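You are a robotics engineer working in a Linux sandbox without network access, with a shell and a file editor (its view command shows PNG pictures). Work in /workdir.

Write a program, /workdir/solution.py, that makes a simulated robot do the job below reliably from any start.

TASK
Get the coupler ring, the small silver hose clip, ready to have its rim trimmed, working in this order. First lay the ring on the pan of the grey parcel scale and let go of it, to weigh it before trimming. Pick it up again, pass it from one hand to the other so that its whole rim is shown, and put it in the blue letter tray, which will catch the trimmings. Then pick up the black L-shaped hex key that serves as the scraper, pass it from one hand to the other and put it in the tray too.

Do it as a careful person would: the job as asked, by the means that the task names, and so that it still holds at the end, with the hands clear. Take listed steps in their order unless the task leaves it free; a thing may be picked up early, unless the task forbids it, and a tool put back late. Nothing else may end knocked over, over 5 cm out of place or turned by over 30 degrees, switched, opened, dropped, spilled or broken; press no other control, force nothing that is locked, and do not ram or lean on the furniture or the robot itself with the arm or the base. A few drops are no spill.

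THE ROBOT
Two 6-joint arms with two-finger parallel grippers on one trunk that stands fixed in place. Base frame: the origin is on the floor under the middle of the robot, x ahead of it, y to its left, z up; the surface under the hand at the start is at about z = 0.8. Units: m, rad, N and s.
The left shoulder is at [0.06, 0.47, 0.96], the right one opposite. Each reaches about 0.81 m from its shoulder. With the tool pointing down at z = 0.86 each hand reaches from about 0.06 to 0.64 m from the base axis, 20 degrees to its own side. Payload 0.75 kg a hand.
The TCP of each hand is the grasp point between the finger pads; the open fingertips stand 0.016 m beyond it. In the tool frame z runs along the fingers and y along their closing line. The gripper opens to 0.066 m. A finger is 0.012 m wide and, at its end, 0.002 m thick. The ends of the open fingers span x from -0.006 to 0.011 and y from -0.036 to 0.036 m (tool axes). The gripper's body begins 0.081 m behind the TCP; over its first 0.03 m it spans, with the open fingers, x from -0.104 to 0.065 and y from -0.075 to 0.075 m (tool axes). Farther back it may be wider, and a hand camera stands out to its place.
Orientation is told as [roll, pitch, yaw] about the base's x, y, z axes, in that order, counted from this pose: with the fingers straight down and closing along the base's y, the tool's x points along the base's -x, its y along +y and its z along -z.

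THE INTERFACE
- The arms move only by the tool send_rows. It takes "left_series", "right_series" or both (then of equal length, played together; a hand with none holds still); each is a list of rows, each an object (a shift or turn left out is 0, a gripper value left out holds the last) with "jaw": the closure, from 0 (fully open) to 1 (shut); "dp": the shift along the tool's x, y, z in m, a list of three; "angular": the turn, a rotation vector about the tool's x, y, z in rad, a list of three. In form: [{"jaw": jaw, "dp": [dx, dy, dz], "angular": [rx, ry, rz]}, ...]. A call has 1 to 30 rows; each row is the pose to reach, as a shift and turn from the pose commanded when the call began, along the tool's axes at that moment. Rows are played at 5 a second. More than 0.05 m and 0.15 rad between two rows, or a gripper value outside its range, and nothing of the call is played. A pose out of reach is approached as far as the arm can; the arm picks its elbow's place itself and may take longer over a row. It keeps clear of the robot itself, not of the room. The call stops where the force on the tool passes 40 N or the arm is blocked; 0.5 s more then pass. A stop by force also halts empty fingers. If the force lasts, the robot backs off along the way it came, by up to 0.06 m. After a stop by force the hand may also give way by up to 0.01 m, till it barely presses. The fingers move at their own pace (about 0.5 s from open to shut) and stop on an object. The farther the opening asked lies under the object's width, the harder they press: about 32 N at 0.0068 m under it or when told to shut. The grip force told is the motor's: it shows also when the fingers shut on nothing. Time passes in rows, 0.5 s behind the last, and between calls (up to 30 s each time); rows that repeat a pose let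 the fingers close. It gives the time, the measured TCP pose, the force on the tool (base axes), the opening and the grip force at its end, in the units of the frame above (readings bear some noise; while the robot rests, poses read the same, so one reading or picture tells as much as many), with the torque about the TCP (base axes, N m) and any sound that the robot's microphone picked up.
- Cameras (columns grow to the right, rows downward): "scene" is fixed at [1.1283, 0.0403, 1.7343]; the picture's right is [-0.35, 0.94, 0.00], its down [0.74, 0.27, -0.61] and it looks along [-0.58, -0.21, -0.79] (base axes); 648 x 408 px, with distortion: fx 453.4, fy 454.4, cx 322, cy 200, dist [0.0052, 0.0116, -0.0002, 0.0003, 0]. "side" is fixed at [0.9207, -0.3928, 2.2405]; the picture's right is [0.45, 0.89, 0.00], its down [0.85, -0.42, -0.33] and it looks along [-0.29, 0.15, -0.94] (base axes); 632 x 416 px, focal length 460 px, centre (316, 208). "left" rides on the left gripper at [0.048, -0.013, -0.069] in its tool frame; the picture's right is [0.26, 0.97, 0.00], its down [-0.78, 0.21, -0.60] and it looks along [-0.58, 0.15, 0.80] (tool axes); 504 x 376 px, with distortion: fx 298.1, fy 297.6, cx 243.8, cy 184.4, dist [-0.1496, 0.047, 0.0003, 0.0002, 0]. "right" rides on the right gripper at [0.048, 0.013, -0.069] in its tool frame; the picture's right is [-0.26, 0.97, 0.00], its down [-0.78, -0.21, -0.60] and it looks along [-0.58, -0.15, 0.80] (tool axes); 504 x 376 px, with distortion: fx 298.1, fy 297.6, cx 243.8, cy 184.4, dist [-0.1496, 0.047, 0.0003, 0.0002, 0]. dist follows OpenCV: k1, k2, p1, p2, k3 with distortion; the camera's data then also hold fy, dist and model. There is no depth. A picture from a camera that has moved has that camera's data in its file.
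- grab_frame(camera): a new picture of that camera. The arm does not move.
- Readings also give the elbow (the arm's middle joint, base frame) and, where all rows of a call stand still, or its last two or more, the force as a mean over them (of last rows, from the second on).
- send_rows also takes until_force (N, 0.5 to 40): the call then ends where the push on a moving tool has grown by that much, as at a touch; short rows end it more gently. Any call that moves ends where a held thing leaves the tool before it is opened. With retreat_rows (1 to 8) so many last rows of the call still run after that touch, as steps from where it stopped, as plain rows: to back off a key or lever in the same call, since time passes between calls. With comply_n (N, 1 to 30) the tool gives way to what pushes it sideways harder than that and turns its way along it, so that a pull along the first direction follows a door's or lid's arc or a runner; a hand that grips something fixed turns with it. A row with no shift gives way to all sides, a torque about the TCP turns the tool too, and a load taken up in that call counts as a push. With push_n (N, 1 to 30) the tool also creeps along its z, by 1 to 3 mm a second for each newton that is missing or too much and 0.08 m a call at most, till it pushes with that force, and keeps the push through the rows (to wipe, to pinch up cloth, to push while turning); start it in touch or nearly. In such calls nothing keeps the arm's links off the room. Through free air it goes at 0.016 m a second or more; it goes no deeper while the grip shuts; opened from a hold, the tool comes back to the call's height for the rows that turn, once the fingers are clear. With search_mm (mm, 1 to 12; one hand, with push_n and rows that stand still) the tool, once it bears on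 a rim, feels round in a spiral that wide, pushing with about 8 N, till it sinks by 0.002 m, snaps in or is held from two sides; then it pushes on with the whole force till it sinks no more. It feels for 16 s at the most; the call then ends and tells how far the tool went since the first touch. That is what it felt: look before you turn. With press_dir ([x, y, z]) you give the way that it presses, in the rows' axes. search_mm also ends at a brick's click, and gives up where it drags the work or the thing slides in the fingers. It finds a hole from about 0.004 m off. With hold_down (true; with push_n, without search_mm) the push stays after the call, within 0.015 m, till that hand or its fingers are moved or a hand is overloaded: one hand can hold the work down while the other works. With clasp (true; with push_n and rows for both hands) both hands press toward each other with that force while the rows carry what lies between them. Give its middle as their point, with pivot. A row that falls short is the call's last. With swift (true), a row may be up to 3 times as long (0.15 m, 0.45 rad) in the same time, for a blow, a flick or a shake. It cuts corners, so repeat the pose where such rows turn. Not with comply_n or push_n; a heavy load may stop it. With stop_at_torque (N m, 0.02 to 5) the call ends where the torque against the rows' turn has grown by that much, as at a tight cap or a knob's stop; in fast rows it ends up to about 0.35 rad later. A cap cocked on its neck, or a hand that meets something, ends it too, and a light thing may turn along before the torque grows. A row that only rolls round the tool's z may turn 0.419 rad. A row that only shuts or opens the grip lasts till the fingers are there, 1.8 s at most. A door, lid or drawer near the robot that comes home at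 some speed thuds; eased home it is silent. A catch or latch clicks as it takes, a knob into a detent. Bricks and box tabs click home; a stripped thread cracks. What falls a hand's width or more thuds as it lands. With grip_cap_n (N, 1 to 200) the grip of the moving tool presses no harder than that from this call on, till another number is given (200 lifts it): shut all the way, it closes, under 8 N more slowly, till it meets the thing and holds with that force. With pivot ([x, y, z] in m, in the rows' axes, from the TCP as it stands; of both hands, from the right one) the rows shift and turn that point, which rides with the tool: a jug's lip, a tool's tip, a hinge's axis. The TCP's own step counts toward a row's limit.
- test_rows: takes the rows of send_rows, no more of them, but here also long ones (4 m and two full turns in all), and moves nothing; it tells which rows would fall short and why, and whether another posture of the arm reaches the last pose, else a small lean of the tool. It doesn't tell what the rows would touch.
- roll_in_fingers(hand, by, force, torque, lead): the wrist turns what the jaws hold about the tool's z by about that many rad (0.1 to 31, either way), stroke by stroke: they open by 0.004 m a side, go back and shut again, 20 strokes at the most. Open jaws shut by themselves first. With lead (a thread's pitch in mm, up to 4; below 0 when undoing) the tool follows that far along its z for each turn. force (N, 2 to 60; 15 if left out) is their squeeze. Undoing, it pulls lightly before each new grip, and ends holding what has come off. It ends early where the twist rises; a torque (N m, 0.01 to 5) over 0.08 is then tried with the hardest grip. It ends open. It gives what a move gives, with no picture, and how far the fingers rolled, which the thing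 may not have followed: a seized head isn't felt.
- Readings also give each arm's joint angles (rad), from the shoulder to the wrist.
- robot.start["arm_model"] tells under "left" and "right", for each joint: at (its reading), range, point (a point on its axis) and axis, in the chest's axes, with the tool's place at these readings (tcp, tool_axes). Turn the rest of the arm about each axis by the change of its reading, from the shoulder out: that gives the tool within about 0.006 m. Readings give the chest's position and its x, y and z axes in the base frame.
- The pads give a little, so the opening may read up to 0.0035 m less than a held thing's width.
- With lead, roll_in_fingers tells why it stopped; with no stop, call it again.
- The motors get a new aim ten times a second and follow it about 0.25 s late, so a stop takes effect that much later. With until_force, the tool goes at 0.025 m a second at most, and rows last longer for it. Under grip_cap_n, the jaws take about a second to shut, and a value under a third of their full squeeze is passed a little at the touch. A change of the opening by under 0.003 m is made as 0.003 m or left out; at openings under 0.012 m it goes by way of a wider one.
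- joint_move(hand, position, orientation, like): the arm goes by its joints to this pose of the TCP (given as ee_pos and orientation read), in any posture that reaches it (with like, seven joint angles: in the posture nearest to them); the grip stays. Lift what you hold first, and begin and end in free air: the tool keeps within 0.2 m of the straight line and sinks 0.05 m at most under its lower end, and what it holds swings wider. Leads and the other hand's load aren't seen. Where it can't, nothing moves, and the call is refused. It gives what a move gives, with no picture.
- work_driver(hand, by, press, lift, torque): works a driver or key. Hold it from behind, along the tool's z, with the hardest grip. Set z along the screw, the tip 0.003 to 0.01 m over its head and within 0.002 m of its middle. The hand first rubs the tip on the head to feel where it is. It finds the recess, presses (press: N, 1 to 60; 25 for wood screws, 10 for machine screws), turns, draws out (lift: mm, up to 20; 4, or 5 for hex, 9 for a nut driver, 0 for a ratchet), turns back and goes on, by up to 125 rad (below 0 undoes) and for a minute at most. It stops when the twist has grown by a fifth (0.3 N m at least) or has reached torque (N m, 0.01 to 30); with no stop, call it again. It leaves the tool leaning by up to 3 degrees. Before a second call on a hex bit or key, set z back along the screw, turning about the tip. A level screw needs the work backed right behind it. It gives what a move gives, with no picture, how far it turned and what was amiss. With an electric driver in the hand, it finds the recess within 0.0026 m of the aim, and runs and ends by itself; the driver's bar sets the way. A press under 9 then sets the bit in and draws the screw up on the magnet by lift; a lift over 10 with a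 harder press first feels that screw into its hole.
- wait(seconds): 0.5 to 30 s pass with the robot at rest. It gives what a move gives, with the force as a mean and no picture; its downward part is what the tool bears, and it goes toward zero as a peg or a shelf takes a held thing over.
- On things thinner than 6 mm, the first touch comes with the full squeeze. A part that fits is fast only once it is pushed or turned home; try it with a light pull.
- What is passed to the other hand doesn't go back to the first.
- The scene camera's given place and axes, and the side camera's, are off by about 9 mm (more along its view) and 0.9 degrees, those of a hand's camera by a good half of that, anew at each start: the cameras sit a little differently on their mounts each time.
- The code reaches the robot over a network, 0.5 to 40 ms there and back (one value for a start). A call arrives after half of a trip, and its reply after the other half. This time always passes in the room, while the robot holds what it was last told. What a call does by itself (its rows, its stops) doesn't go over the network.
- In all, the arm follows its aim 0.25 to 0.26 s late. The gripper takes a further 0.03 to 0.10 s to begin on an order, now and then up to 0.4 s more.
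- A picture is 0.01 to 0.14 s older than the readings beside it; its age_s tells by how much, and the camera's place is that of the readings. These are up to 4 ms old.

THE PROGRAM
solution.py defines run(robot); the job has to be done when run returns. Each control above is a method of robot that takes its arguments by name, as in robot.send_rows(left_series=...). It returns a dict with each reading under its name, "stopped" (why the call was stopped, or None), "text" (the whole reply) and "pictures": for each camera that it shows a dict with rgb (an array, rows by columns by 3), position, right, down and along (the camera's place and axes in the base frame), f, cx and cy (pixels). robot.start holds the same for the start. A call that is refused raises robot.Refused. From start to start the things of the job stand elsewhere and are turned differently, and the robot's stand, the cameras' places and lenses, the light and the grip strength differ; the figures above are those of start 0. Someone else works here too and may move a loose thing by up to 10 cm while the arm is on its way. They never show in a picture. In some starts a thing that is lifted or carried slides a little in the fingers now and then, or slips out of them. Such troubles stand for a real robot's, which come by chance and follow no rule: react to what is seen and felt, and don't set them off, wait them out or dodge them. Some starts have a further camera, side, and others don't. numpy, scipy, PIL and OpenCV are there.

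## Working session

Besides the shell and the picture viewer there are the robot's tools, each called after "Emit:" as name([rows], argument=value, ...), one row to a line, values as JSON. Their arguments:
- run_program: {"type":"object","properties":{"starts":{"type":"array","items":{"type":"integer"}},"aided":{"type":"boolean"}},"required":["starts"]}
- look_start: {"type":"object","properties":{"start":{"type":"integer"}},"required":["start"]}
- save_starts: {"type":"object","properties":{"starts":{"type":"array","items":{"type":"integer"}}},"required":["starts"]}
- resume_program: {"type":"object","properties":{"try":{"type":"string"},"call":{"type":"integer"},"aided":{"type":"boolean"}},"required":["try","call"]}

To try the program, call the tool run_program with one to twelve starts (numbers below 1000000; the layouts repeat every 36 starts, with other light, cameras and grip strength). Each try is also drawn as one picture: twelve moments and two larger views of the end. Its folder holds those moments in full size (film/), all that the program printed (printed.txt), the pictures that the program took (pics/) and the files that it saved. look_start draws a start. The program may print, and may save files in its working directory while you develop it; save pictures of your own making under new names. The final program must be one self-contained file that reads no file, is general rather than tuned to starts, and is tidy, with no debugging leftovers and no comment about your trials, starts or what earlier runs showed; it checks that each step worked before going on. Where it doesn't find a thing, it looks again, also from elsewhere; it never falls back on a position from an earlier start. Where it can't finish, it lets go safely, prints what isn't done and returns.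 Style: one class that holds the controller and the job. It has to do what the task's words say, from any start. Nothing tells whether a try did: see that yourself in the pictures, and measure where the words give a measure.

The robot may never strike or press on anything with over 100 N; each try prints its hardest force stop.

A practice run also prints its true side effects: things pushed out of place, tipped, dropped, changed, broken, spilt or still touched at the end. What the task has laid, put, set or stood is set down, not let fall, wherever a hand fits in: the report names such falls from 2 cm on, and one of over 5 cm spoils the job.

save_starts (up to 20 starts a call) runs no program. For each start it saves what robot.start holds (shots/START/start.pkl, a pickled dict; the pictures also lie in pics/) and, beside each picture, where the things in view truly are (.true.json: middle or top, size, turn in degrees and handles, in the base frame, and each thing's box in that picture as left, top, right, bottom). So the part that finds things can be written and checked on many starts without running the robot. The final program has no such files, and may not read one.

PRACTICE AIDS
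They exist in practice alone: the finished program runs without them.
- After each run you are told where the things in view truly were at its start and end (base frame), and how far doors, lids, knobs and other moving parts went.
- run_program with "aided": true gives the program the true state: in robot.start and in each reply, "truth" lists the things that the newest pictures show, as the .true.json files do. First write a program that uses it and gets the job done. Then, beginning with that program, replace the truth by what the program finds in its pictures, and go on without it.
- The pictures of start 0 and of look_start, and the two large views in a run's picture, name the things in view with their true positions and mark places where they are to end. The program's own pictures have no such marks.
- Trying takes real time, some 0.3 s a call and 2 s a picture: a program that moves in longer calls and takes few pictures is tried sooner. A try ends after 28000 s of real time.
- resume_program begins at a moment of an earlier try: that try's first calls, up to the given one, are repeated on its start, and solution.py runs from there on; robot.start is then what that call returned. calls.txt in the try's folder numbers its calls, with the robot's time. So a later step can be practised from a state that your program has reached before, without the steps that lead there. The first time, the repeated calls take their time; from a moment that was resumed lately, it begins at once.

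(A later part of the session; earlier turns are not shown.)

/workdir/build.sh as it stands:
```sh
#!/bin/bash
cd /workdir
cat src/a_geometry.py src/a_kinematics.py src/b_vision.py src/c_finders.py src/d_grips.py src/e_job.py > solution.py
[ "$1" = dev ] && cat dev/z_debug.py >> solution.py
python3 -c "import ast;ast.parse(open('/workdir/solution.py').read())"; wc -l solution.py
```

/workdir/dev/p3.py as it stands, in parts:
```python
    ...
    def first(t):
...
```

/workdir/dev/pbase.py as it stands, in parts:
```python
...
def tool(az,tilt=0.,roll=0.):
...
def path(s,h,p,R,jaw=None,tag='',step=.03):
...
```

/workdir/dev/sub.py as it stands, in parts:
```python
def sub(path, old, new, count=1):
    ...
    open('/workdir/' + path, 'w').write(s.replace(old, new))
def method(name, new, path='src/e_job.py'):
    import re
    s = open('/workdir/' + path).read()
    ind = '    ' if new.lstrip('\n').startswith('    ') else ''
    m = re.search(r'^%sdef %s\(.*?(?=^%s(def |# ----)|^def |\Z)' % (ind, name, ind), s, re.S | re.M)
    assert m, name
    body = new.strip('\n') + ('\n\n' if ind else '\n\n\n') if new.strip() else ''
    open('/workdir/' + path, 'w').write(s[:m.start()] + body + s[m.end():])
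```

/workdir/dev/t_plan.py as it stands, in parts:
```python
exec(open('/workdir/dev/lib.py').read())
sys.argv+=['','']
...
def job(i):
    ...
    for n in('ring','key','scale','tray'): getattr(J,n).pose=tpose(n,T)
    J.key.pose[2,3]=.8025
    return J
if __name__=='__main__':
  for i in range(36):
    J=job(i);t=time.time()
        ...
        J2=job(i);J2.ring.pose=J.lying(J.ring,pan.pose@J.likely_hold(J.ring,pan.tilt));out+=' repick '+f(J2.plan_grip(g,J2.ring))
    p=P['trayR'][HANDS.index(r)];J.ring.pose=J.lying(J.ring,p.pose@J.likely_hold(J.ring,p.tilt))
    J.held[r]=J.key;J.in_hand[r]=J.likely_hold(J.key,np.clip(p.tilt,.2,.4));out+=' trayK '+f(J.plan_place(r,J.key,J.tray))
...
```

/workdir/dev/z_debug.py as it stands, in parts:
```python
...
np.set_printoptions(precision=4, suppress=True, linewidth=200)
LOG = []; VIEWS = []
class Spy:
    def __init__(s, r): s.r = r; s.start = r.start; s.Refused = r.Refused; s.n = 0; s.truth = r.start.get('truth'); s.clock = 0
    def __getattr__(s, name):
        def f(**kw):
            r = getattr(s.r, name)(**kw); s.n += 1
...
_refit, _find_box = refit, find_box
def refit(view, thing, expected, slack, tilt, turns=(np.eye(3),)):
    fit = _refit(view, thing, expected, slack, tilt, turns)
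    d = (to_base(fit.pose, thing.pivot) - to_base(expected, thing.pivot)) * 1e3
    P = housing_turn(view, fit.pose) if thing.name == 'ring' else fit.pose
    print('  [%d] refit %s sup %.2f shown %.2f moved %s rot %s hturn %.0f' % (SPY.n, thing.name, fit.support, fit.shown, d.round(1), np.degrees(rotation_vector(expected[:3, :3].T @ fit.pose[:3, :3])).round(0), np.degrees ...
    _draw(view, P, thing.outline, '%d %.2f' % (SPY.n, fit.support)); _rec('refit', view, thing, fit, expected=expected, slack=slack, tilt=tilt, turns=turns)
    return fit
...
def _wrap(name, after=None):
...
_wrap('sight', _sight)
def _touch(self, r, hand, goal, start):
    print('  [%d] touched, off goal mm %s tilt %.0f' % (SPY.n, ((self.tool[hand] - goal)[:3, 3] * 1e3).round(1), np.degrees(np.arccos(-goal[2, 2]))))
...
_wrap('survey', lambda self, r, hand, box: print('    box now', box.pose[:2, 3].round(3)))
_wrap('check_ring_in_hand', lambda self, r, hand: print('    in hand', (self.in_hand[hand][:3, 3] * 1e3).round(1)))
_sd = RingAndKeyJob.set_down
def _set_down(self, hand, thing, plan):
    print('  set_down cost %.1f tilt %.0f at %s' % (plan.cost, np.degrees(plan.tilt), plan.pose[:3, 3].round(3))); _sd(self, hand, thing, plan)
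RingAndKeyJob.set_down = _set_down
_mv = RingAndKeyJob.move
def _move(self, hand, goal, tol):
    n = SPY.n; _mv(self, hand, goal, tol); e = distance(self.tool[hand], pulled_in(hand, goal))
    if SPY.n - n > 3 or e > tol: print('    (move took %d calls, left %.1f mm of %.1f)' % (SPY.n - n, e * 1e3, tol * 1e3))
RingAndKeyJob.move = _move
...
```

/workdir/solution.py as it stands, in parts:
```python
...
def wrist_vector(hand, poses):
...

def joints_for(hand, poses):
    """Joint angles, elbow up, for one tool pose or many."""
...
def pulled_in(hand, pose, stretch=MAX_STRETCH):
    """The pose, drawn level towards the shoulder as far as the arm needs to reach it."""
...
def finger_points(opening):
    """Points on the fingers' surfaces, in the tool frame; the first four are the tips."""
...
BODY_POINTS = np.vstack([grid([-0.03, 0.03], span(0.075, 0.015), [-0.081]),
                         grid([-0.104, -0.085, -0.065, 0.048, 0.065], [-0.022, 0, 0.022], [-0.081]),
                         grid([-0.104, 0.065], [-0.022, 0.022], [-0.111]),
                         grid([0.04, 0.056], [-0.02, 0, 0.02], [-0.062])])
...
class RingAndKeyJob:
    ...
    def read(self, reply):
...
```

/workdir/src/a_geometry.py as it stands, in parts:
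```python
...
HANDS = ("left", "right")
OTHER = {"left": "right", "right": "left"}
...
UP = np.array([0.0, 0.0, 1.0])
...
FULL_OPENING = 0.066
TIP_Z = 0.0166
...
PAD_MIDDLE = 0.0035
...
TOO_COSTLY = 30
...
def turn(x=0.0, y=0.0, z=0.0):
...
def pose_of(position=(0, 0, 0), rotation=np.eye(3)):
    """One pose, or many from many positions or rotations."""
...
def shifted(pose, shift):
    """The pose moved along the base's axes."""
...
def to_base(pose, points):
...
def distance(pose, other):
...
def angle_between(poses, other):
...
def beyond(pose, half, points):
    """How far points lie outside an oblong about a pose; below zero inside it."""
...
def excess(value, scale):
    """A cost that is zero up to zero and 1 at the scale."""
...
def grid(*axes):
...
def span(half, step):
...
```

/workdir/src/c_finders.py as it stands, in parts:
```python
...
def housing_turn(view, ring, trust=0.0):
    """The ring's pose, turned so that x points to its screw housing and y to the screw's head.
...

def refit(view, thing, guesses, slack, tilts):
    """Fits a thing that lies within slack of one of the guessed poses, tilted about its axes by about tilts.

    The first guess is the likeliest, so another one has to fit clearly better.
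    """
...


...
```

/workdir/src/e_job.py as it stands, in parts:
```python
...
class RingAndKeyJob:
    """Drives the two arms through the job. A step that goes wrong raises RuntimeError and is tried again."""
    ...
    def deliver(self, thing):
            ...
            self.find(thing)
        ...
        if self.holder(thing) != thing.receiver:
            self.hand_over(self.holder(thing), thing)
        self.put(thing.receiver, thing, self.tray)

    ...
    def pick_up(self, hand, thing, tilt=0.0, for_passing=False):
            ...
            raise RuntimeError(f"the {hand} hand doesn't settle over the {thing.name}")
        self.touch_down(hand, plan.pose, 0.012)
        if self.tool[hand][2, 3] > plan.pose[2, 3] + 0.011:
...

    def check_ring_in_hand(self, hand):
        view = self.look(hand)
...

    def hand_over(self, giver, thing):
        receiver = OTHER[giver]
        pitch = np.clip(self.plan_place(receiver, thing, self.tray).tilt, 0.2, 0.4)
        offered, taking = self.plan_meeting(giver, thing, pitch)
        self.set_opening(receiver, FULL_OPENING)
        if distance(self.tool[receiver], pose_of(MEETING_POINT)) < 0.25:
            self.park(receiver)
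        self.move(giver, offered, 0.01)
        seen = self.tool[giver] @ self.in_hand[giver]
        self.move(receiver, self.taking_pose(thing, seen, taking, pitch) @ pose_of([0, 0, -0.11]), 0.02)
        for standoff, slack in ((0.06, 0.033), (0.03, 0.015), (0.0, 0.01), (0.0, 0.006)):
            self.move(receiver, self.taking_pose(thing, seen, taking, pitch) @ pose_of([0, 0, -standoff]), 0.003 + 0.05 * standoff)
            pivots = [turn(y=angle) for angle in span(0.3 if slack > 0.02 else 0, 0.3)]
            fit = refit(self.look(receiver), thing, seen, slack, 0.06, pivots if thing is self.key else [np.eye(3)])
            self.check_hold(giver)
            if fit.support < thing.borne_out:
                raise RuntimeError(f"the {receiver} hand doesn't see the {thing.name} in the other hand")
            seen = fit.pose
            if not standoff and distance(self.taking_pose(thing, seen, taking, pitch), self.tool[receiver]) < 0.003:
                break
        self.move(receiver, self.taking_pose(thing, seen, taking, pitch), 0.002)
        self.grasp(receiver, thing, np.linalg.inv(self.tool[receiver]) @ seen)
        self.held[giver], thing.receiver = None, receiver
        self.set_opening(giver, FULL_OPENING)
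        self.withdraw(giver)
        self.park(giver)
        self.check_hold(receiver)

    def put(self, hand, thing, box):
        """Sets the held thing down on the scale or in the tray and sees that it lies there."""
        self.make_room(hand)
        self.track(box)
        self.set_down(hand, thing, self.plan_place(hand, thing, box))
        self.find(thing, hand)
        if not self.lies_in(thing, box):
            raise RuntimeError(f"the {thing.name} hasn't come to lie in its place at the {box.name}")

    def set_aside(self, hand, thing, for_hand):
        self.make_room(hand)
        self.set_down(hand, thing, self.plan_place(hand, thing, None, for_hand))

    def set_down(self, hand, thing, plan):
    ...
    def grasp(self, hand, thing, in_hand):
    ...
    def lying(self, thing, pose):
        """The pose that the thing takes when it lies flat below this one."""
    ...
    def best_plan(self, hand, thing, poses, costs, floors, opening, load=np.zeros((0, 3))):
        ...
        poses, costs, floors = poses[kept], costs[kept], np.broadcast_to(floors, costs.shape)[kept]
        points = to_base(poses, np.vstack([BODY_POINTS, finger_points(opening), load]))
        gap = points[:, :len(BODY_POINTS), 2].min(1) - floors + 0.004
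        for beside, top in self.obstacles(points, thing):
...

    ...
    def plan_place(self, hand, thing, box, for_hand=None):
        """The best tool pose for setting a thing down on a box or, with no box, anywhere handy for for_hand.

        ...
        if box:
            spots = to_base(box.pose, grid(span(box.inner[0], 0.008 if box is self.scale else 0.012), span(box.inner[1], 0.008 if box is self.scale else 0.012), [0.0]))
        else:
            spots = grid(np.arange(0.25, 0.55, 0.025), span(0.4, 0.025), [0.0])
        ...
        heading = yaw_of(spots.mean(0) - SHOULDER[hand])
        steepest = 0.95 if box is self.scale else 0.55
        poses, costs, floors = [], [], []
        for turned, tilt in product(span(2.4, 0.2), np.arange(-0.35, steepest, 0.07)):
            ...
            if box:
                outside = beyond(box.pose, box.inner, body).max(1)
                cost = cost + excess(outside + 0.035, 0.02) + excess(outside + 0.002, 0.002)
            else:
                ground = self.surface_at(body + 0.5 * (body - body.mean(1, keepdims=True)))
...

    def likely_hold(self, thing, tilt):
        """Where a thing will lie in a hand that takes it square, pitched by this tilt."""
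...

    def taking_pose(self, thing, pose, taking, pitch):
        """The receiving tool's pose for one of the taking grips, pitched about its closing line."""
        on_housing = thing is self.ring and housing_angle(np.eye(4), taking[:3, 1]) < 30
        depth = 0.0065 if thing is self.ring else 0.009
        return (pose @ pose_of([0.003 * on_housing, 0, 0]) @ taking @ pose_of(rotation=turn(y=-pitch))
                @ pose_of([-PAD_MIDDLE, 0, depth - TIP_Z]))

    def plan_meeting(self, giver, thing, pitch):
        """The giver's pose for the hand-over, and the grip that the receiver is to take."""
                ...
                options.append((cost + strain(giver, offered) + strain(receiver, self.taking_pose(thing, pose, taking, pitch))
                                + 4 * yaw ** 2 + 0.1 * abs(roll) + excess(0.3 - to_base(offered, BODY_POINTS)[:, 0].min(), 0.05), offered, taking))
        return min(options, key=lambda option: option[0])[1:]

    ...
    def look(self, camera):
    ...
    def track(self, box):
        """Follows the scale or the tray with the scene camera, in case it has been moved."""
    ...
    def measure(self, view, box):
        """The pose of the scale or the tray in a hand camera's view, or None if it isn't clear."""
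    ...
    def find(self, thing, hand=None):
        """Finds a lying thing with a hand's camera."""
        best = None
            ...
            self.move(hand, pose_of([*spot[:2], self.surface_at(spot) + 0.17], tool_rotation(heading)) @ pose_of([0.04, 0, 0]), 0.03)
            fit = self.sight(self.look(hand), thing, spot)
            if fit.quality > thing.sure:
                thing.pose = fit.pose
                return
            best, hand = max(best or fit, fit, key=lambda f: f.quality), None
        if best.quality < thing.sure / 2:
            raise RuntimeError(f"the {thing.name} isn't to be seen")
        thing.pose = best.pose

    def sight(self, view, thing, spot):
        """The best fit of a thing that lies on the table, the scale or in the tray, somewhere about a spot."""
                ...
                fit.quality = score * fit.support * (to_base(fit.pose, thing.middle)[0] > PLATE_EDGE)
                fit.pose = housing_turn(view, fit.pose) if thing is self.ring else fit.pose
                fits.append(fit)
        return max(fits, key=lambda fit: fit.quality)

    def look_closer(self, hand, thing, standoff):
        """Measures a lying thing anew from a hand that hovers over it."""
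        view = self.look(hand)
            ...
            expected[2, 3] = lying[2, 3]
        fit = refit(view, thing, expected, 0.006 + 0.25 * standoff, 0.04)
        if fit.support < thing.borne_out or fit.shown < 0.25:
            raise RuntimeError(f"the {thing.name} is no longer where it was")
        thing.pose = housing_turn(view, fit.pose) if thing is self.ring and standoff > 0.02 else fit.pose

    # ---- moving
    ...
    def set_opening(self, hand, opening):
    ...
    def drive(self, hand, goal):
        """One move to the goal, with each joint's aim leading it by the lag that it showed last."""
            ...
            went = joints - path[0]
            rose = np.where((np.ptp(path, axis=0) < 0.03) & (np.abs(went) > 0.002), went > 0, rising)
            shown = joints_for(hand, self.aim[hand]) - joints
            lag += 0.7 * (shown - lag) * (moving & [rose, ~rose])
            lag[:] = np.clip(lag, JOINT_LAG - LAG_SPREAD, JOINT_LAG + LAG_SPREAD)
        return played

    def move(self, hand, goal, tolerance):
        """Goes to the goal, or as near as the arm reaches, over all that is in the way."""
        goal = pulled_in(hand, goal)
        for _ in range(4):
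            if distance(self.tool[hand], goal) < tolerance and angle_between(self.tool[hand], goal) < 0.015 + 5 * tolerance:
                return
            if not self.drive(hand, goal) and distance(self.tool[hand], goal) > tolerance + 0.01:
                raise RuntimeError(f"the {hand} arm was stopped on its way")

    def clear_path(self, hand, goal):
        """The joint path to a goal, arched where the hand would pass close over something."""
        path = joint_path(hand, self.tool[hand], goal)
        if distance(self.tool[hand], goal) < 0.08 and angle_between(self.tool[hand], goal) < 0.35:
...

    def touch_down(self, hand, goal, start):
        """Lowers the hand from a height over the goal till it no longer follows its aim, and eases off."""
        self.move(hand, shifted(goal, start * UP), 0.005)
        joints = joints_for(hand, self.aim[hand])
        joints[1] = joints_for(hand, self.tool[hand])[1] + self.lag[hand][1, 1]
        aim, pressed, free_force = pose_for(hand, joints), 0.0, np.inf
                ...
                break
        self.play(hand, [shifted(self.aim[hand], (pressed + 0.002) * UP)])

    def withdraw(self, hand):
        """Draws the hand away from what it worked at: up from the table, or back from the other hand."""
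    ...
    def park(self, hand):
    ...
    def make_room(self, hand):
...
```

```bash
cd /workdir && python3 - <<'E'
import sys; sys.path.insert(0,'/workdir/dev')
from sub import *
E='src/e_job.py'; C='src/c_finders.py'; D='src/d_grips.py'; A='src/a_geometry.py'
method('check_ring_in_hand','    ')
method('hand_over','''
    def hand_over(self, giver, thing):
        receiver = OTHER[giver]
        pitch = np.clip(self.plan_place(receiver, thing, self.tray).tilt, 0.2, 0.4)
        self.set_opening(receiver, FULL_OPENING)
        self.make_room(giver)
        for _ in range(3):
            offered, grip = self.plan_meeting(giver, thing, pitch)
            self.move(giver, offered, 0.015)
            if self.look_at_hold(giver) < 0.2:
                break
        seen = self.tool[giver] @ self.in_hand[giver]
        self.move(receiver, seen @ grip @ pose_of([0.02, 0, -0.13]), 0.03)
        seen = self.watch(receiver, seen, grip @ pose_of([0.02, 0, -0.085]), 0.035)
        if thing is self.key:
            asides = [pose_of(rotation=turn(x=angle)) @ grip @ pose_of([0.02, 0, -0.075]) for angle in (-0.45, 0.45)]
            seen = self.watch(receiver, seen, min(asides, key=lambda aside: (seen @ aside)[0, 3]), 0.012, (0.04, 0.2, 0.015))
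        seen = self.watch(receiver, seen, grip @ pose_of([0, 0, -0.04]), 0.015)
        for _ in range(3):
            seen = self.watch(receiver, seen, grip, 0.008)
            if distance(seen @ grip, self.tool[receiver]) < 0.003:
                break
        self.grasp(receiver, thing, np.linalg.inv(self.tool[receiver]) @ seen)
        self.held[giver], thing.receiver = None, receiver
        self.set_opening(giver, FULL_OPENING)
        self.withdraw(giver)
        self.park(giver)
''')
method('put','''
    def put(self, hand, thing, box):
        """Sets the held thing down on the scale or in the tray and sees that it lies there."""
        self.make_room(hand)
        self.track(box)
        self.set_down(hand, thing, box)
        meant = to_base(thing.pose, thing.middle)
        box_pose = self.measure(self.find(thing, hand), box)
        if not self.lies_in(thing, box, box_pose):
            if box_pose is not None and np.linalg.norm(meant - to_base(thing.pose, thing.middle)) < 0.04:
                box.pose = shifted(box.pose, (box_pose[:3, 3] - box.pose[:3, 3] + meant - to_base(thing.pose, thing.middle)) * [1, 1, 0])
            raise RuntimeError(f"the {thing.name} hasn't come to lie in its place at the {box.name}")
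''')
sub(E,'self.set_down(hand, thing, self.plan_place(hand, thing, None, for_hand))','self.set_down(hand, thing, None, for_hand)')
method('set_down','''
    def set_down(self, hand, thing, box, for_hand=None):
        for _ in range(3):
            plan = self.plan_place(hand, thing, box, for_hand)
            if plan.cost > 3 * TOO_COSTLY:
                raise RuntimeError(f"the {hand} hand can't reach a place for the {thing.name}")
            self.move(hand, shifted(plan.pose, 0.09 * UP), 0.02)
            if self.look_at_hold(hand) < 0.15:
                break
        self.touch_down(hand, plan.pose, 0.025, 0.005)
        if self.tool[hand][2, 3] > plan.pose[2, 3] + 0.019:
            raise RuntimeError(f"the {hand} hand met something on its way down")
        self.held[hand], thing.pose = None, self.lying(thing, self.tool[hand] @ self.in_hand[hand])
        self.set_opening(hand, min(self.opening[hand] + 0.016, FULL_OPENING))
        self.withdraw(hand)
''')
sub(E,'self.touch_down(hand, plan.pose, 0.012)','self.touch_down(hand, plan.pose, 0.012, 0.002)')
sub(E,'def touch_down(self, hand, goal, start):','def touch_down(self, hand, goal, start, ease):')
sub(E,'(pressed + 0.002) * UP','(pressed + ease) * UP')
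sub(E,'''        self.move(hand, shifted(goal, start * UP), 0.005)
''','''        self.drive(hand, pulled_in(hand, shifted(goal, start * UP)))
''')
sub(E,'[1] + self.lag[hand][1, 1]','[1] + min(self.lag[hand][1, 1], 0.01)')
method('lies_in','''
    def lies_in(self, thing, box, box_pose=None):
        inner = (box.pose if box_pose is None else box_pose) @ box.middle
        return beyond(inner, box.inner, to_base(thing.pose, thing.middle)) < -0.015
''')
sub(E,'''        points = to_base(poses, np.vstack([BODY_POINTS, finger_points(opening), load]))
''','''        points, laid = to_base(poses, np.vstack([BODY_POINTS, finger_points(opening)])), to_base(poses, load)
        laid[..., 2] = floors[:, None]
        points = np.concatenate([points, laid], axis=1)
''')
sub(E,'''            spots = to_base(box.pose, grid(span(box.inner[0], 0.008 if box is self.scale else 0.012), span(box.inner[1], 0.008 if box is self.scale else 0.012), [0.0]))
''','''            step = 0.008 if box is self.scale else 0.012
            spots = to_base(box.pose @ box.middle, grid(span(box.inner[0], step), span(box.inner[1], step), [0.0]))
''')
sub(E,'''                outside = beyond(box.pose, box.inner, body).max(1)
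                cost = cost + excess(outside + 0.035, 0.02) + excess(outside + 0.002, 0.002)
''','''                outside = beyond(box.pose @ box.middle, box.inner, body).max(1)
                cost = cost + excess(outside + 0.04, 0.018) + excess(outside + 0.002, 0.002)
                if reserved is not None:
                    cost = cost + np.minimum(excess(0.03 - reserved.query(body[..., :2])[0].min(1), 0.008), 15)
''')
sub(E,'''        steepest = 0.95 if box is self.scale else 0.55
''','''        steepest = 0.95 if box is self.scale else 0.65
        reserved = self.key_place() if box is self.tray and self.held[hand] is self.ring else None
''')
sub(E,'''    def likely_hold(self''','''    def key_place(self):
        """The part of the tray that the key and the fingers that bring it will take up."""
        plan = min((self.plan_place(hand, self.key, self.tray) for hand in HANDS), key=lambda plan: plan.cost)
        points = np.vstack([to_base(self.likely_hold(self.key, plan.tilt), self.key.body), finger_points(self.key.opening)[:8]])
        return cKDTree(to_base(plan.pose, points)[:, :2])

    def likely_hold(self''')
sub(E,'self.held[hand] is self.ring else None','self.held[hand] is thing is self.ring else None')
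sub(E,'else 0.009\n','else 0.01\n')
sub(E,'''to_base(offered, BODY_POINTS)[:, 0].min(), 0.05), offered, taking))''','''to_base(offered, BODY_POINTS)[:, 0].min(), 0.05),
                                offered, self.taking_pose(thing, np.eye(4), taking, pitch)))''')
sub(E,'''            fit = self.sight(self.look(hand), thing, spot)
            if fit.quality > thing.sure:
                thing.pose = fit.pose
                return
''','''            fit = self.sight(self.look(hand), thing, spot)
            if fit.quality > thing.sure:
                thing.pose = fit.pose
                return fit.view
''')
sub(E,'''        thing.pose = best.pose
''','''        thing.pose = best.pose
        return best.view
''')
sub(E,'''"""Finds a lying thing with a hand's camera."""''','''"""Finds a lying thing with a hand's camera, and gives the view that shows it."""''')
sub(E,'''                fit.pose = housing_turn(view, fit.pose) if thing is self.ring else fit.pose
                fits.append(fit)
        return max(fits, key=lambda fit: fit.quality)
''','''                fits.append(fit)
        fit = max(fits, key=lambda fit: fit.quality)
        fit.view, fit.pose = view, housing_turn(view, fit.pose) if thing is self.ring else fit.pose
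        return fit
''')
sub(E,'refit(view, thing, expected, 0.006 + 0.25 * standoff, 0.04)','refit(view, thing, [expected], 0.006 + 0.25 * standoff, (0.04, 0.04, 0.1))')
sub(E,'''housing_turn(view, fit.pose) if thing is self.ring and standoff > 0.02 else fit.pose
''','''housing_turn(view, fit.pose, 0.02) if thing is self.ring else fit.pose

    def swung(self, hand, pose, most):
        """Poses of a held thing that may have swung about the line between the pads, the given one first."""
        pads = np.linalg.inv(self.in_hand[hand]) @ pose_of([PAD_MIDDLE, 0, TIP_Z - 0.005])
        return [pose @ pads @ pose_of(rotation=turn(y=angle)) @ np.linalg.inv(pads) for angle in sorted(span(most, 0.2), key=abs)]

    def look_at_hold(self, hand):
        """Measures how a thing lies in the hand, and tells how far it has turned there."""
        thing, before, view = self.held[hand], self.in_hand[hand], self.look(hand)
        fit = refit(view, thing, self.swung(hand, self.tool[hand] @ before, 1.4), 0.009, (0.06, 0.06, 0.06))
        if fit.support > thing.borne_out + 0.15 and fit.shown > 0.25:
            pose = housing_turn(view, fit.pose, 0.05) if thing is self.ring else fit.pose
            self.in_hand[hand] = np.linalg.inv(self.tool[hand]) @ pose
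        return angle_between(before, self.in_hand[hand])

    def watch(self, receiver, seen, stance, slack, tilts=None):
        """Moves the receiver to a stance, given in the frame of the offered thing, and measures the thing from there."""
        giver = OTHER[receiver]
        thing = self.held[giver]
        self.move(receiver, seen @ stance, 0.3 * slack)
        view = self.look(receiver)
        fit = refit(view, thing, self.swung(giver, seen, 0.2 * (thing is self.ring or bool(tilts))), slack, tilts or thing.tilts)
        if fit.support < thing.borne_out:
            raise RuntimeError(f"the {receiver} hand doesn't see the {thing.name} in the other hand")
        return fit.pose
''')
sub(E,'''            rose = np.where((np.ptp(path, axis=0) < 0.03) & (np.abs(went) > 0.002), went > 0, rising)
            shown = joints_for(hand, self.aim[hand]) - joints
            lag += 0.7 * (shown - lag) * (moving & [rose, ~rose])
''','''            one_way = np.ptp(path, axis=0) < np.abs(path[-1] - path[0]) + 0.001
            rose = np.where(one_way & (np.abs(went) > 0.002), went > 0, rising)
            telling = moving & (one_way | (np.abs(path[-1] - path[-12]) > 0.005))
            lag += 0.7 * (joints_for(hand, self.aim[hand]) - joints - lag) * (telling & [rose, ~rose])
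''')
method('move','''
    def move(self, hand, goal, tolerance):
        """Goes to the goal, or as near as the arm reaches, over all that is in the way."""
        goal = pulled_in(hand, goal)
        for _ in range(4):
            if distance(self.tool[hand], goal) < tolerance and angle_between(self.tool[hand], goal) < 0.015 + 5 * tolerance:
                return
            if not self.drive(hand, goal) and distance(self.tool[hand], goal) > tolerance + 0.01:
                # In an arm that is nearly straight, the joints' friction alone reads as a great force.
                if np.linalg.norm(wrist_vector(hand, self.tool[hand])) < 0.57:
                    raise RuntimeError(f"the {hand} arm was stopped on its way")
''')
Z='dev/z_debug.py'
sub(Z,'LOG = []; VIEWS = []','''LOG = []; VIEWS = []
import builtins
def print(*a):
    builtins.print(*a, file=open('dbg.txt', 'a'))
    if str(a[0]).startswith(('Trouble', 'Not done')): builtins.print(SPY.n, *a)''')
sub(Z,'''def refit(view, thing, expected, slack, tilt, turns=(np.eye(3),)):
    fit = _refit(view, thing, expected, slack, tilt, turns)
''','''def refit(view, thing, guesses, slack, tilts):
    import sys
    fit = _refit(view, thing, guesses, slack, tilts); expected = guesses[0]
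''')
sub(Z,"P = housing_turn(view, fit.pose) if","P = housing_turn(view, fit.pose, .02) if")
sub(Z,"'  [%d] refit %s sup","'  [%d] %s %s sup"); sub(Z,"% (SPY.n, thing.name, fit.support, fit.shown, d.round(1)","% (SPY.n, sys._getframe(1).f_code.co_name, thing.name, fit.support, fit.shown, d.round(1)")
sub(Z,"expected=expected, slack=slack, tilt=tilt, turns=turns","expected=expected, guesses=guesses, slack=slack, tilts=tilts")
sub(Z,"def _touch(self, r, hand, goal, start):","def _touch(self, r, hand, goal, *a):")
sub(Z,"_wrap('check_ring_in_hand', lambda self, r, hand: print('    in hand', (self.in_hand[hand][:3, 3] * 1e3).round(1)))\n","")
sub(Z,'''_sd = RingAndKeyJob.set_down
def _set_down(self, hand, thing, plan):
    print('  set_down cost %.1f tilt %.0f at %s' % (plan.cost, np.degrees(plan.tilt), plan.pose[:3, 3].round(3))); _sd(self, hand, thing, plan)
RingAndKeyJob.set_down = _set_down
''','''def _pp(self, plan, hand, thing, *a):
    if self.held[hand] is thing: print('  place cost %.1f tilt %.0f at %s' % (plan.cost, np.degrees(plan.tilt), plan.pose[:3, 3].round(3)))
_wrap('plan_place', _pp)
''')
sub(Z,"if SPY.n - n > 3 or e > tol:","if e > tol:")
sub('dev/t_plan.py',"    J.key.pose[2,3]=.8025\n","    J.key.pose[2,3]=.8025\n    if J.scale.pose[0,0]<0: J.scale.pose=J.scale.pose@pose_of(rotation=turn(z=np.pi))\n")
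sub('dev/t_plan.py',"p=P['trayR'][HANDS.index(r)];J.ring.pose=J.lying(J.ring,p.pose@J.likely_hold(J.ring,p.tilt))","p=P['trayR'][HANDS.index(r)];J.held[r]=J.ring;J.in_hand[r]=J.likely_hold(J.ring,np.clip(p.tilt,.2,.4));p=J.plan_place(r,J.ring,J.tray);out+=' ringT '+f(p);J.ring.pose=J.lying(J.ring,p.pose@J.in_hand[r])")
sub('dev/t_plan.py',"for i in range(36):","for i in map(int,sys.argv[1:-2]) if sys.argv[1] else range(36):")
E
./build.sh dev; python3 -m pyflakes solution.py 2>&1 | head; (python3 dev/t_plan.py $(seq 0 17) > v/p1.txt & python3 dev/t_plan.py $(seq 18 35) > v/p2.txt; wait); cat v/p1.txt v/p2.txt
```

```text
1406 solution.py
python3.13: No module named pyflakes
0 R=r ring 0/0|0/0 pan 10/48|0/0 key 1/5|1/10 trayR 999/36|6/24 repick 8/50 ringT 6/24 trayK 12/16 9.6s
1 R=r ring 1/0|1/0 pan 1/16|0/0 key 0/0|4/26 trayR 4/20|1/12 repick 1/15 ringT 6/12 trayK 1/12 9.4s
2 R=r ring 0/0|1/20 pan 8/48|0/0 key 1/11|0/0 trayR 999/36|4/20 repick 8/50 ringT 18/24 trayK 8/24 9.1s
3 R=r ring 0/nan|0/nan pan 6/44|0/0 key 0/0|0/0 trayR 241/36|6/24 repick 6/45 ringT 6/24 trayK 10/20 9.3s
4 R=r ring 0/0|6/30 pan 8/48|0/0 key 0/nan|0/nan trayR 215/36|7/24 repick 7/45 ringT 7/24 trayK 12/16 9.4s
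5 R=r ring 4/0|5/5 pan 2/28|0/0 key 0/5|2/10 trayR 6/24|1/16 repick 2/30 ringT 17/8 trayK 7/16 8.7s
6 R=l ring 0/0|999/50 pan 0/0|0/0 key 0/0|6/25 trayR 7/24|999/36 repick 0/nan ringT 7/24 trayK 9/24 9.4s
7 R=l ring 0/0|999/50 pan 0/8|0/0 key 0/0|7/25 trayR 0/12|350/36 repick 0/nan ringT 1/12 trayK 0/12 9.7s
8 R=r ring 0/nan|7/40 pan 2/28|0/0 key 1/11|0/0 trayR 85/36|6/24 repick 3/30 ringT 6/24 trayK 14/24 10.4s
9 R=r ring 0/0|2/30 pan 3/32|0/0 key 0/0|5/22 trayR 31/32|1/12 repick 3/30 ringT 15/12 trayK 3/12 9.1s
10 R=r ring 0/0|2/25 pan 13/52|0/0 key 6/7|7/11 trayR 230/36|2/12 repick 9/50 ringT 8/12 trayK 2/12 9.8s
11 R=r ring 0/5|1/20 pan 9/48|0/0 key 0/0|0/0 trayR 208/36|2/12 repick 8/50 ringT 6/12 trayK 2/16 8.7s
12 R=r ring 0/0|3/30 pan 7/44|0/0 key 0/0|2/0 trayR 197/36|2/12 repick 6/45 ringT 13/12 trayK 2/16 8.7s
13 R=r ring 0/0|0/nan pan 221/52|0/0 key 4/26|0/0 trayR 999/36|0/12 ringT 7/24 trayK 1/16 9.1s
14 R=l ring 0/0|999/50 pan 0/0|0/4 key 0/0|999/29 trayR 2/16|999/36 repick 0/5 ringT 3/16 trayK 2/16 9.2s
15 R=l ring 0/nan|1/15 pan 1/16|0/0 key 1/0|1/0 trayR 0/8|11/36 repick 0/nan ringT 7/12 trayK 0/12 8.7s
16 R=r ring 0/0|4/35 pan 4/36|0/0 key 3/21|0/0 trayR 187/36|1/8 repick 3/35 ringT 6/12 trayK 2/16 9.0s
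17 R=r ring 0/0|5/40 pan 3/28|0/0 key 0/0|0/0 trayR 20/36|6/24 repick 3/30 ringT 6/24 trayK 18/36 8.8s
18 R=r ring 0/0|0/0 pan 8/48|0/0 key 0/0|1/11 trayR 376/36|7/20 repick 8/50 ringT 16/24 trayK 11/24 9.7s
19 R=l ring 1/10|1/15 pan 1/20|0/0 key 0/0|1/10 trayR 0/8|9/36 repick 0/0 ringT 3/12 trayK 0/8 10.1s
20 R=r ring 0/nan|1/20 pan 4/36|0/0 key 2/20|0/0 trayR 44/36|3/12 repick 4/40 ringT 6/12 trayK 5/20 9.6s
21 R=r ring 0/0|0/5 pan 6/44|0/0 key 2/nan|0/0 trayR 999/36|0/12 repick 6/45 ringT 8/24 trayK 1/16 9.7s
22 R=r ring 0/nan|0/0 pan 5/40|0/0 key 1/5|2/0 trayR 999/36|3/12 repick 5/40 ringT 6/12 trayK 4/16 9.5s
23 R=l ring 0/nan|6/45 pan 0/4|0/0 key 0/5|999/29 trayR 2/16|232/36 repick 0/nan ringT 18/24 trayK 10/12 9.0s
24 R=l ring 4/20|6/20 pan 0/8|0/0 key 0/5|7/18 trayR 0/8|44/36 repick 0/nan ringT 4/12 trayK 0/8 9.7s
25 R=r ring 0/0|4/40 pan 6/44|0/0 key 4/20|0/0 trayR 499/36|1/8 repick 6/45 ringT 2/16 trayK 1/12 10.2s
26 R=l ring 0/0|999/50 pan 0/0|0/0 key 6/21|13/27 trayR 7/24|33/36 repick 0/0 ringT 7/24 trayK 8/20 9.8s
27 R=r ring 0/nan|0/10 pan 4/40|0/0 key 0/0|0/0 trayR 181/36|0/8 repick 5/40 ringT 0/8 trayK 0/8 10.3s
28 R=r ring 0/0|0/0 pan 4/36|0/0 key 0/0|0/0 trayR 17/36|0/0 repick 4/40 ringT 1/12 trayK 0/8 9.6s
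29 R=l ring 0/nan|8/30 pan 0/0|0/0 key 0/0|999/29 trayR 6/12|999/36 repick 0/0 ringT 8/20 trayK 9/24 9.3s
30 R=r ring 1/20|0/0 pan 9/48|0/0 key 0/0|2/0 trayR 95/36|6/12 repick 8/50 ringT 7/12 trayK 8/20 9.7s
31 R=r ring 0/nan|2/25 pan 2/24|0/0 key 0/nan|0/nan trayR 999/36|2/12 repick 2/25 ringT 7/12 trayK 4/12 9.4s
32 R=r ring 0/nan|999/50 pan 0/8|0/0 key 0/5|0/5 trayR 17/36|1/8 repick 0/10 ringT 7/12 trayK 1/12 8.6s
33 R=r ring 0/0|3/35 pan 3/32|0/0 key 0/0|4/25 trayR 999/36|4/16 repick 4/35 ringT 18/12 trayK 9/16 8.9s
34 R=r ring 0/0|7/45 pan 0/8|0/0 key 2/16|1/10 trayR 6/28|2/12 repick 0/10 ringT 14/12 trayK 3/12 9.0s
35 R=l ring 0/0|11/50 pan 0/8|0/0 key 0/0|0/10 trayR 0/0|75/36 repick 0/0 ringT 0/8 trayK 0/8 9.2s/workdir/dev/t_plan.py:13: RuntimeWarning: invalid value encountered in arccos
  f=lambda p:'%.0f/%.0f'%(min(p.cost,999),np.degrees(np.arccos(-p.pose[2,2])))
/workdir/dev/t_plan.py:13: RuntimeWarning: invalid value encountered in arccos
  f=lambda p:'%.0f/%.0f'%(min(p.cost,999),np.degrees(np.arccos(-p.pose[2,2])))
```

```bash
cd /workdir && ./build.sh dev && cat > dev/names.py <<'E'
import ast, builtins, re
src=open('/workdir/solution.py').read(); tree=ast.parse(src)
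stored={n.id for n in ast.walk(tree) if isinstance(n,ast.Name) and isinstance(n.ctx,ast.Store)}|{n.name for n in ast.walk(tree) if isinstance(n,(ast.FunctionDef,ast.ClassDef,ast.ExceptHandler)) and n.name}|{n.arg for n in ast.walk(tree) if isinstance(n,ast.arg)}|{(a.asname or a.name) for n in ast.walk(tree) if isinstance(n,(ast.Import,ast.ImportFrom)) for a in n.names}
loaded={n.id for n in ast.walk(tree) if isinstance(n,ast.Name) and isinstance(n.ctx,ast.Load)}
print('undefined',loaded-stored-set(dir(builtins)))
cls=[n for n in tree.body if isinstance(n,ast.ClassDef) and n.name=='RingAndKeyJob'][0]
meth={n.name:n for n in cls.body if isinstance(n,ast.FunctionDef)}
attrs={n.attr for n in ast.walk(cls) if isinstance(n,ast.Attribute) and isinstance(n.value,ast.Name) and n.value.id=='self' and isinstance(n.ctx,ast.Store)}
used={n.attr for n in ast.walk(cls) if isinstance(n,ast.Attribute) and isinstance(n.value,ast.Name) and n.value.id=='self'}
print('no such attr',used-attrs-set(meth),'unused methods',set(meth)-used-{'__init__','run'})
top={n.name:n for n in tree.body if isinstance(n,ast.FunctionDef)}
print('unused',{k for k in list(top)+[k for k in stored if k.isupper()] if k not in loaded}-{'run'})
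for n in ast.walk(tree):
    if isinstance(n,ast.Call) and not any(isinstance(a,ast.Starred) for a in n.args):
        f=n.func; d=None
        if isinstance(f,ast.Name) and f.id in top: d,k=top[f.id],0
        elif isinstance(f,ast.Attribute) and isinstance(f.value,ast.Name) and f.value.id=='self' and f.attr in meth: d,k=meth[f.attr],1
        if d and not d.args.vararg:
            hi=len(d.args.args)-k; lo=hi-len(d.args.defaults)
            if len(n.args)>hi or len(n.args)+len(n.keywords)<lo: print('arity',n.lineno,d.name)
print('long lines',sum(len(l)>130 for l in src.split('\n')))
E
python3 dev/names.py
```

```text
1406 solution.py
undefined set()
no such attr set() unused methods set()
unused set()
long lines 20
```

Emit:
run_program(starts=[0,9,6], aided=true)

```text
start 0: the program ran to its end; ended at 548 s after 332 calls; force stops 0; side effects: none; picture: runs/009_start0/film.png
truly, at the start (base frame, m): hose clip middle [0.337, 0.019, 0.806], turned -90.0 degrees; parcel scale pan top [0.353, -0.27, 0.818], turned -90.0 degrees; rack letter tray top [0.751, -0.181, 0.804], turned 48.0 degrees; hex key middle [0.303, -0.105, 0.802], turned -147.0 degrees; parcel scale tare button middle [0.249, -0.325, 0.819], slid to -0.0 (shut 0.0, open 0.002); parcel scale middle [0.335, -0.27, 0.809], turned -90.0 degrees
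truly, at the end (base frame, m): hose clip middle [0.666, -0.19, 0.809], turned 101.0 degrees; parcel scale pan top [0.353, -0.27, 0.818], turned -90.0 degrees; rack letter tray top [0.746, -0.179, 0.804], turned 48.0 degrees; hex key middle [0.461, 0.033, 0.802], turned -41.0 degrees; parcel scale tare button middle [0.249, -0.325, 0.819], slid to -0.0 (shut 0.0, open 0.002); parcel scale middle [0.335, -0.27, 0.809], turned -90.0 degrees
truly, parts that move: parcel scale tare button slides from 0 (shut) to 2 (open) mm: -0 at the start, -0 to -0 on the way, -0 at the end; station emergency stop slides from 0 (shut) to 7 (open) mm: 0 at the start, 0 to 0 on the way, 0 at the end; station stop button slides from 0 (shut) to 4 (open) mm: -0 at the start, -0 to -0 on the way, -0 at the end; station start button slides from 0 (shut) to 4 (open) mm: -0 at the start, -0 to -0 on the way, -0 at the end
50 Trouble in weighing the ring: the ring hasn't come to lie in its place at the scale
177 Trouble in passing the key and putting it in the tray: the key slipped out of the left hand
216 Trouble in passing the key and putting it in the tray: the right hand doesn't see the key in the other hand
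237 Trouble in passing the key and putting it in the tray: the right hand doesn't see the key in the other hand
254 Trouble in passing the key and putting it in the tray: the right hand doesn't see the key in the other hand
267 Trouble in passing the key and putting it in the tray: the right hand doesn't see the key in the other hand
282 Trouble in passing the key and putting it in the tray: the right hand doesn't see the key in the other hand
295 Trouble in passing the key and putting it in the tray: the right hand doesn't see the key in the other hand
308 Trouble in passing the key and putting it in the tray: the right hand doesn't see the key in the other hand
332 Not done: passing the key and putting it in the tray; checking the tray

start 9: the program ran to its end; ended at 274 s after 165 calls; force stops 0; side effects: none; picture: runs/009_start9/film.png
truly, at the start (base frame, m): hose clip middle [0.39, 0.119, 0.806], turned -152.0 degrees; parcel scale pan top [0.358, -0.17, 0.818], turned -90.0 degrees; rack letter tray top [0.682, -0.113, 0.804], turned -5.0 degrees; hex key middle [0.29, 0.129, 0.802], turned -153.0 degrees; parcel scale middle [0.34, -0.17, 0.809], turned -90.0 degrees; parcel scale tare button middle [0.254, -0.225, 0.819], slid to -0.0 (shut 0.0, open 0.002)
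truly, at the end (base frame, m): hose clip middle [0.588, -0.132, 0.809], turned -72.0 degrees; parcel scale pan top [0.358, -0.17, 0.818], turned -90.0 degrees; rack letter tray top [0.675, -0.114, 0.804], turned -6.0 degrees; hex key middle [0.616, -0.184, 0.806], turned 60.0 degrees; parcel scale tare button middle [0.254, -0.225, 0.819], slid to -0.0 (shut 0.0, open 0.002); parcel scale middle [0.34, -0.17, 0.809], turned -90.0 degrees
truly, parts that move: parcel scale tare button slides from 0 (shut) to 2 (open) mm: -0 at the start, -0 to -0 on the way, -0 at the end

start 6: the program ran to its end; ended at 526 s after 278 calls; force stops 0; side effects: none; picture: runs/009_start6/film.png
truly, at the start (base frame, m): hose clip middle [0.343, 0.272, 0.806], turned 44.0 degrees; parcel scale pan top [0.343, 0.003, 0.818], turned -90.0 degrees; rack letter tray top [0.723, 0.151, 0.804], turned -47.0 degrees; hex key middle [0.37, 0.161, 0.802], turned 78.0 degrees; parcel scale tare button middle [0.239, -0.052, 0.819], slid to -0.0 (shut 0.0, open 0.002); parcel scale middle [0.325, 0.003, 0.809], turned -90.0 degrees
truly, at the end (base frame, m): hose clip middle [0.656, 0.189, 0.809], turned 4.0 degrees; parcel scale pan top [0.343, 0.003, 0.818], turned -90.0 degrees; rack letter tray top [0.726, 0.153, 0.804], turned -47.0 degrees; hex key middle [0.461, -0.097, 0.802], turned 9.0 degrees; parcel scale tare button middle [0.239, -0.052, 0.819], slid to -0.0 (shut 0.0, open 0.002)
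truly, parts that move: parcel scale tare button slides from 0 (shut) to 2 (open) mm: -0 at the start, -0 to -0 on the way, -0 at the end; main switch turns from 0 (shut) to 90 (open) degrees: 90 at the start, 90 to 90 on the way, 90 at the end; direction switch turns from 0 (shut) to 90 (open) degrees: 0 at the start, 0 to 0 on the way, 0 at the end; station start button slides from 0 (shut) to 4 (open) mm: -0 at the start, -0 to -0 on the way, -0 at the end; station stop button slides from 0 (shut) to 4 (open) mm: -0 at the start, -0 to -0 on the way, -0 at the end; station emergency stop slides from 0 (shut) to 7 (open) mm: 0 at the start, 0 to 0 on the way, 0 at the end
116 Trouble in passing the key and putting it in the tray: the key is no longer where it was
159 Trouble in passing the key and putting it in the tray: the left hand doesn't see the key in the other hand
176 Trouble in passing the key and putting it in the tray: the left hand doesn't see the key in the other hand
194 Trouble in passing the key and putting it in the tray: the left hand doesn't see the key in the other hand
210 Trouble in passing the key and putting it in the tray: the left hand doesn't see the key in the other hand
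228 Trouble in passing the key and putting it in the tray: the left hand doesn't see the key in the other hand
244 Trouble in passing the key and putting it in the tray: the left hand doesn't see the key in the other hand
259 Trouble in passing the key and putting it in the tray: the left hand doesn't see the key in the other hand
278 Not done: passing the key and putting it in the tray; checking the tray
```

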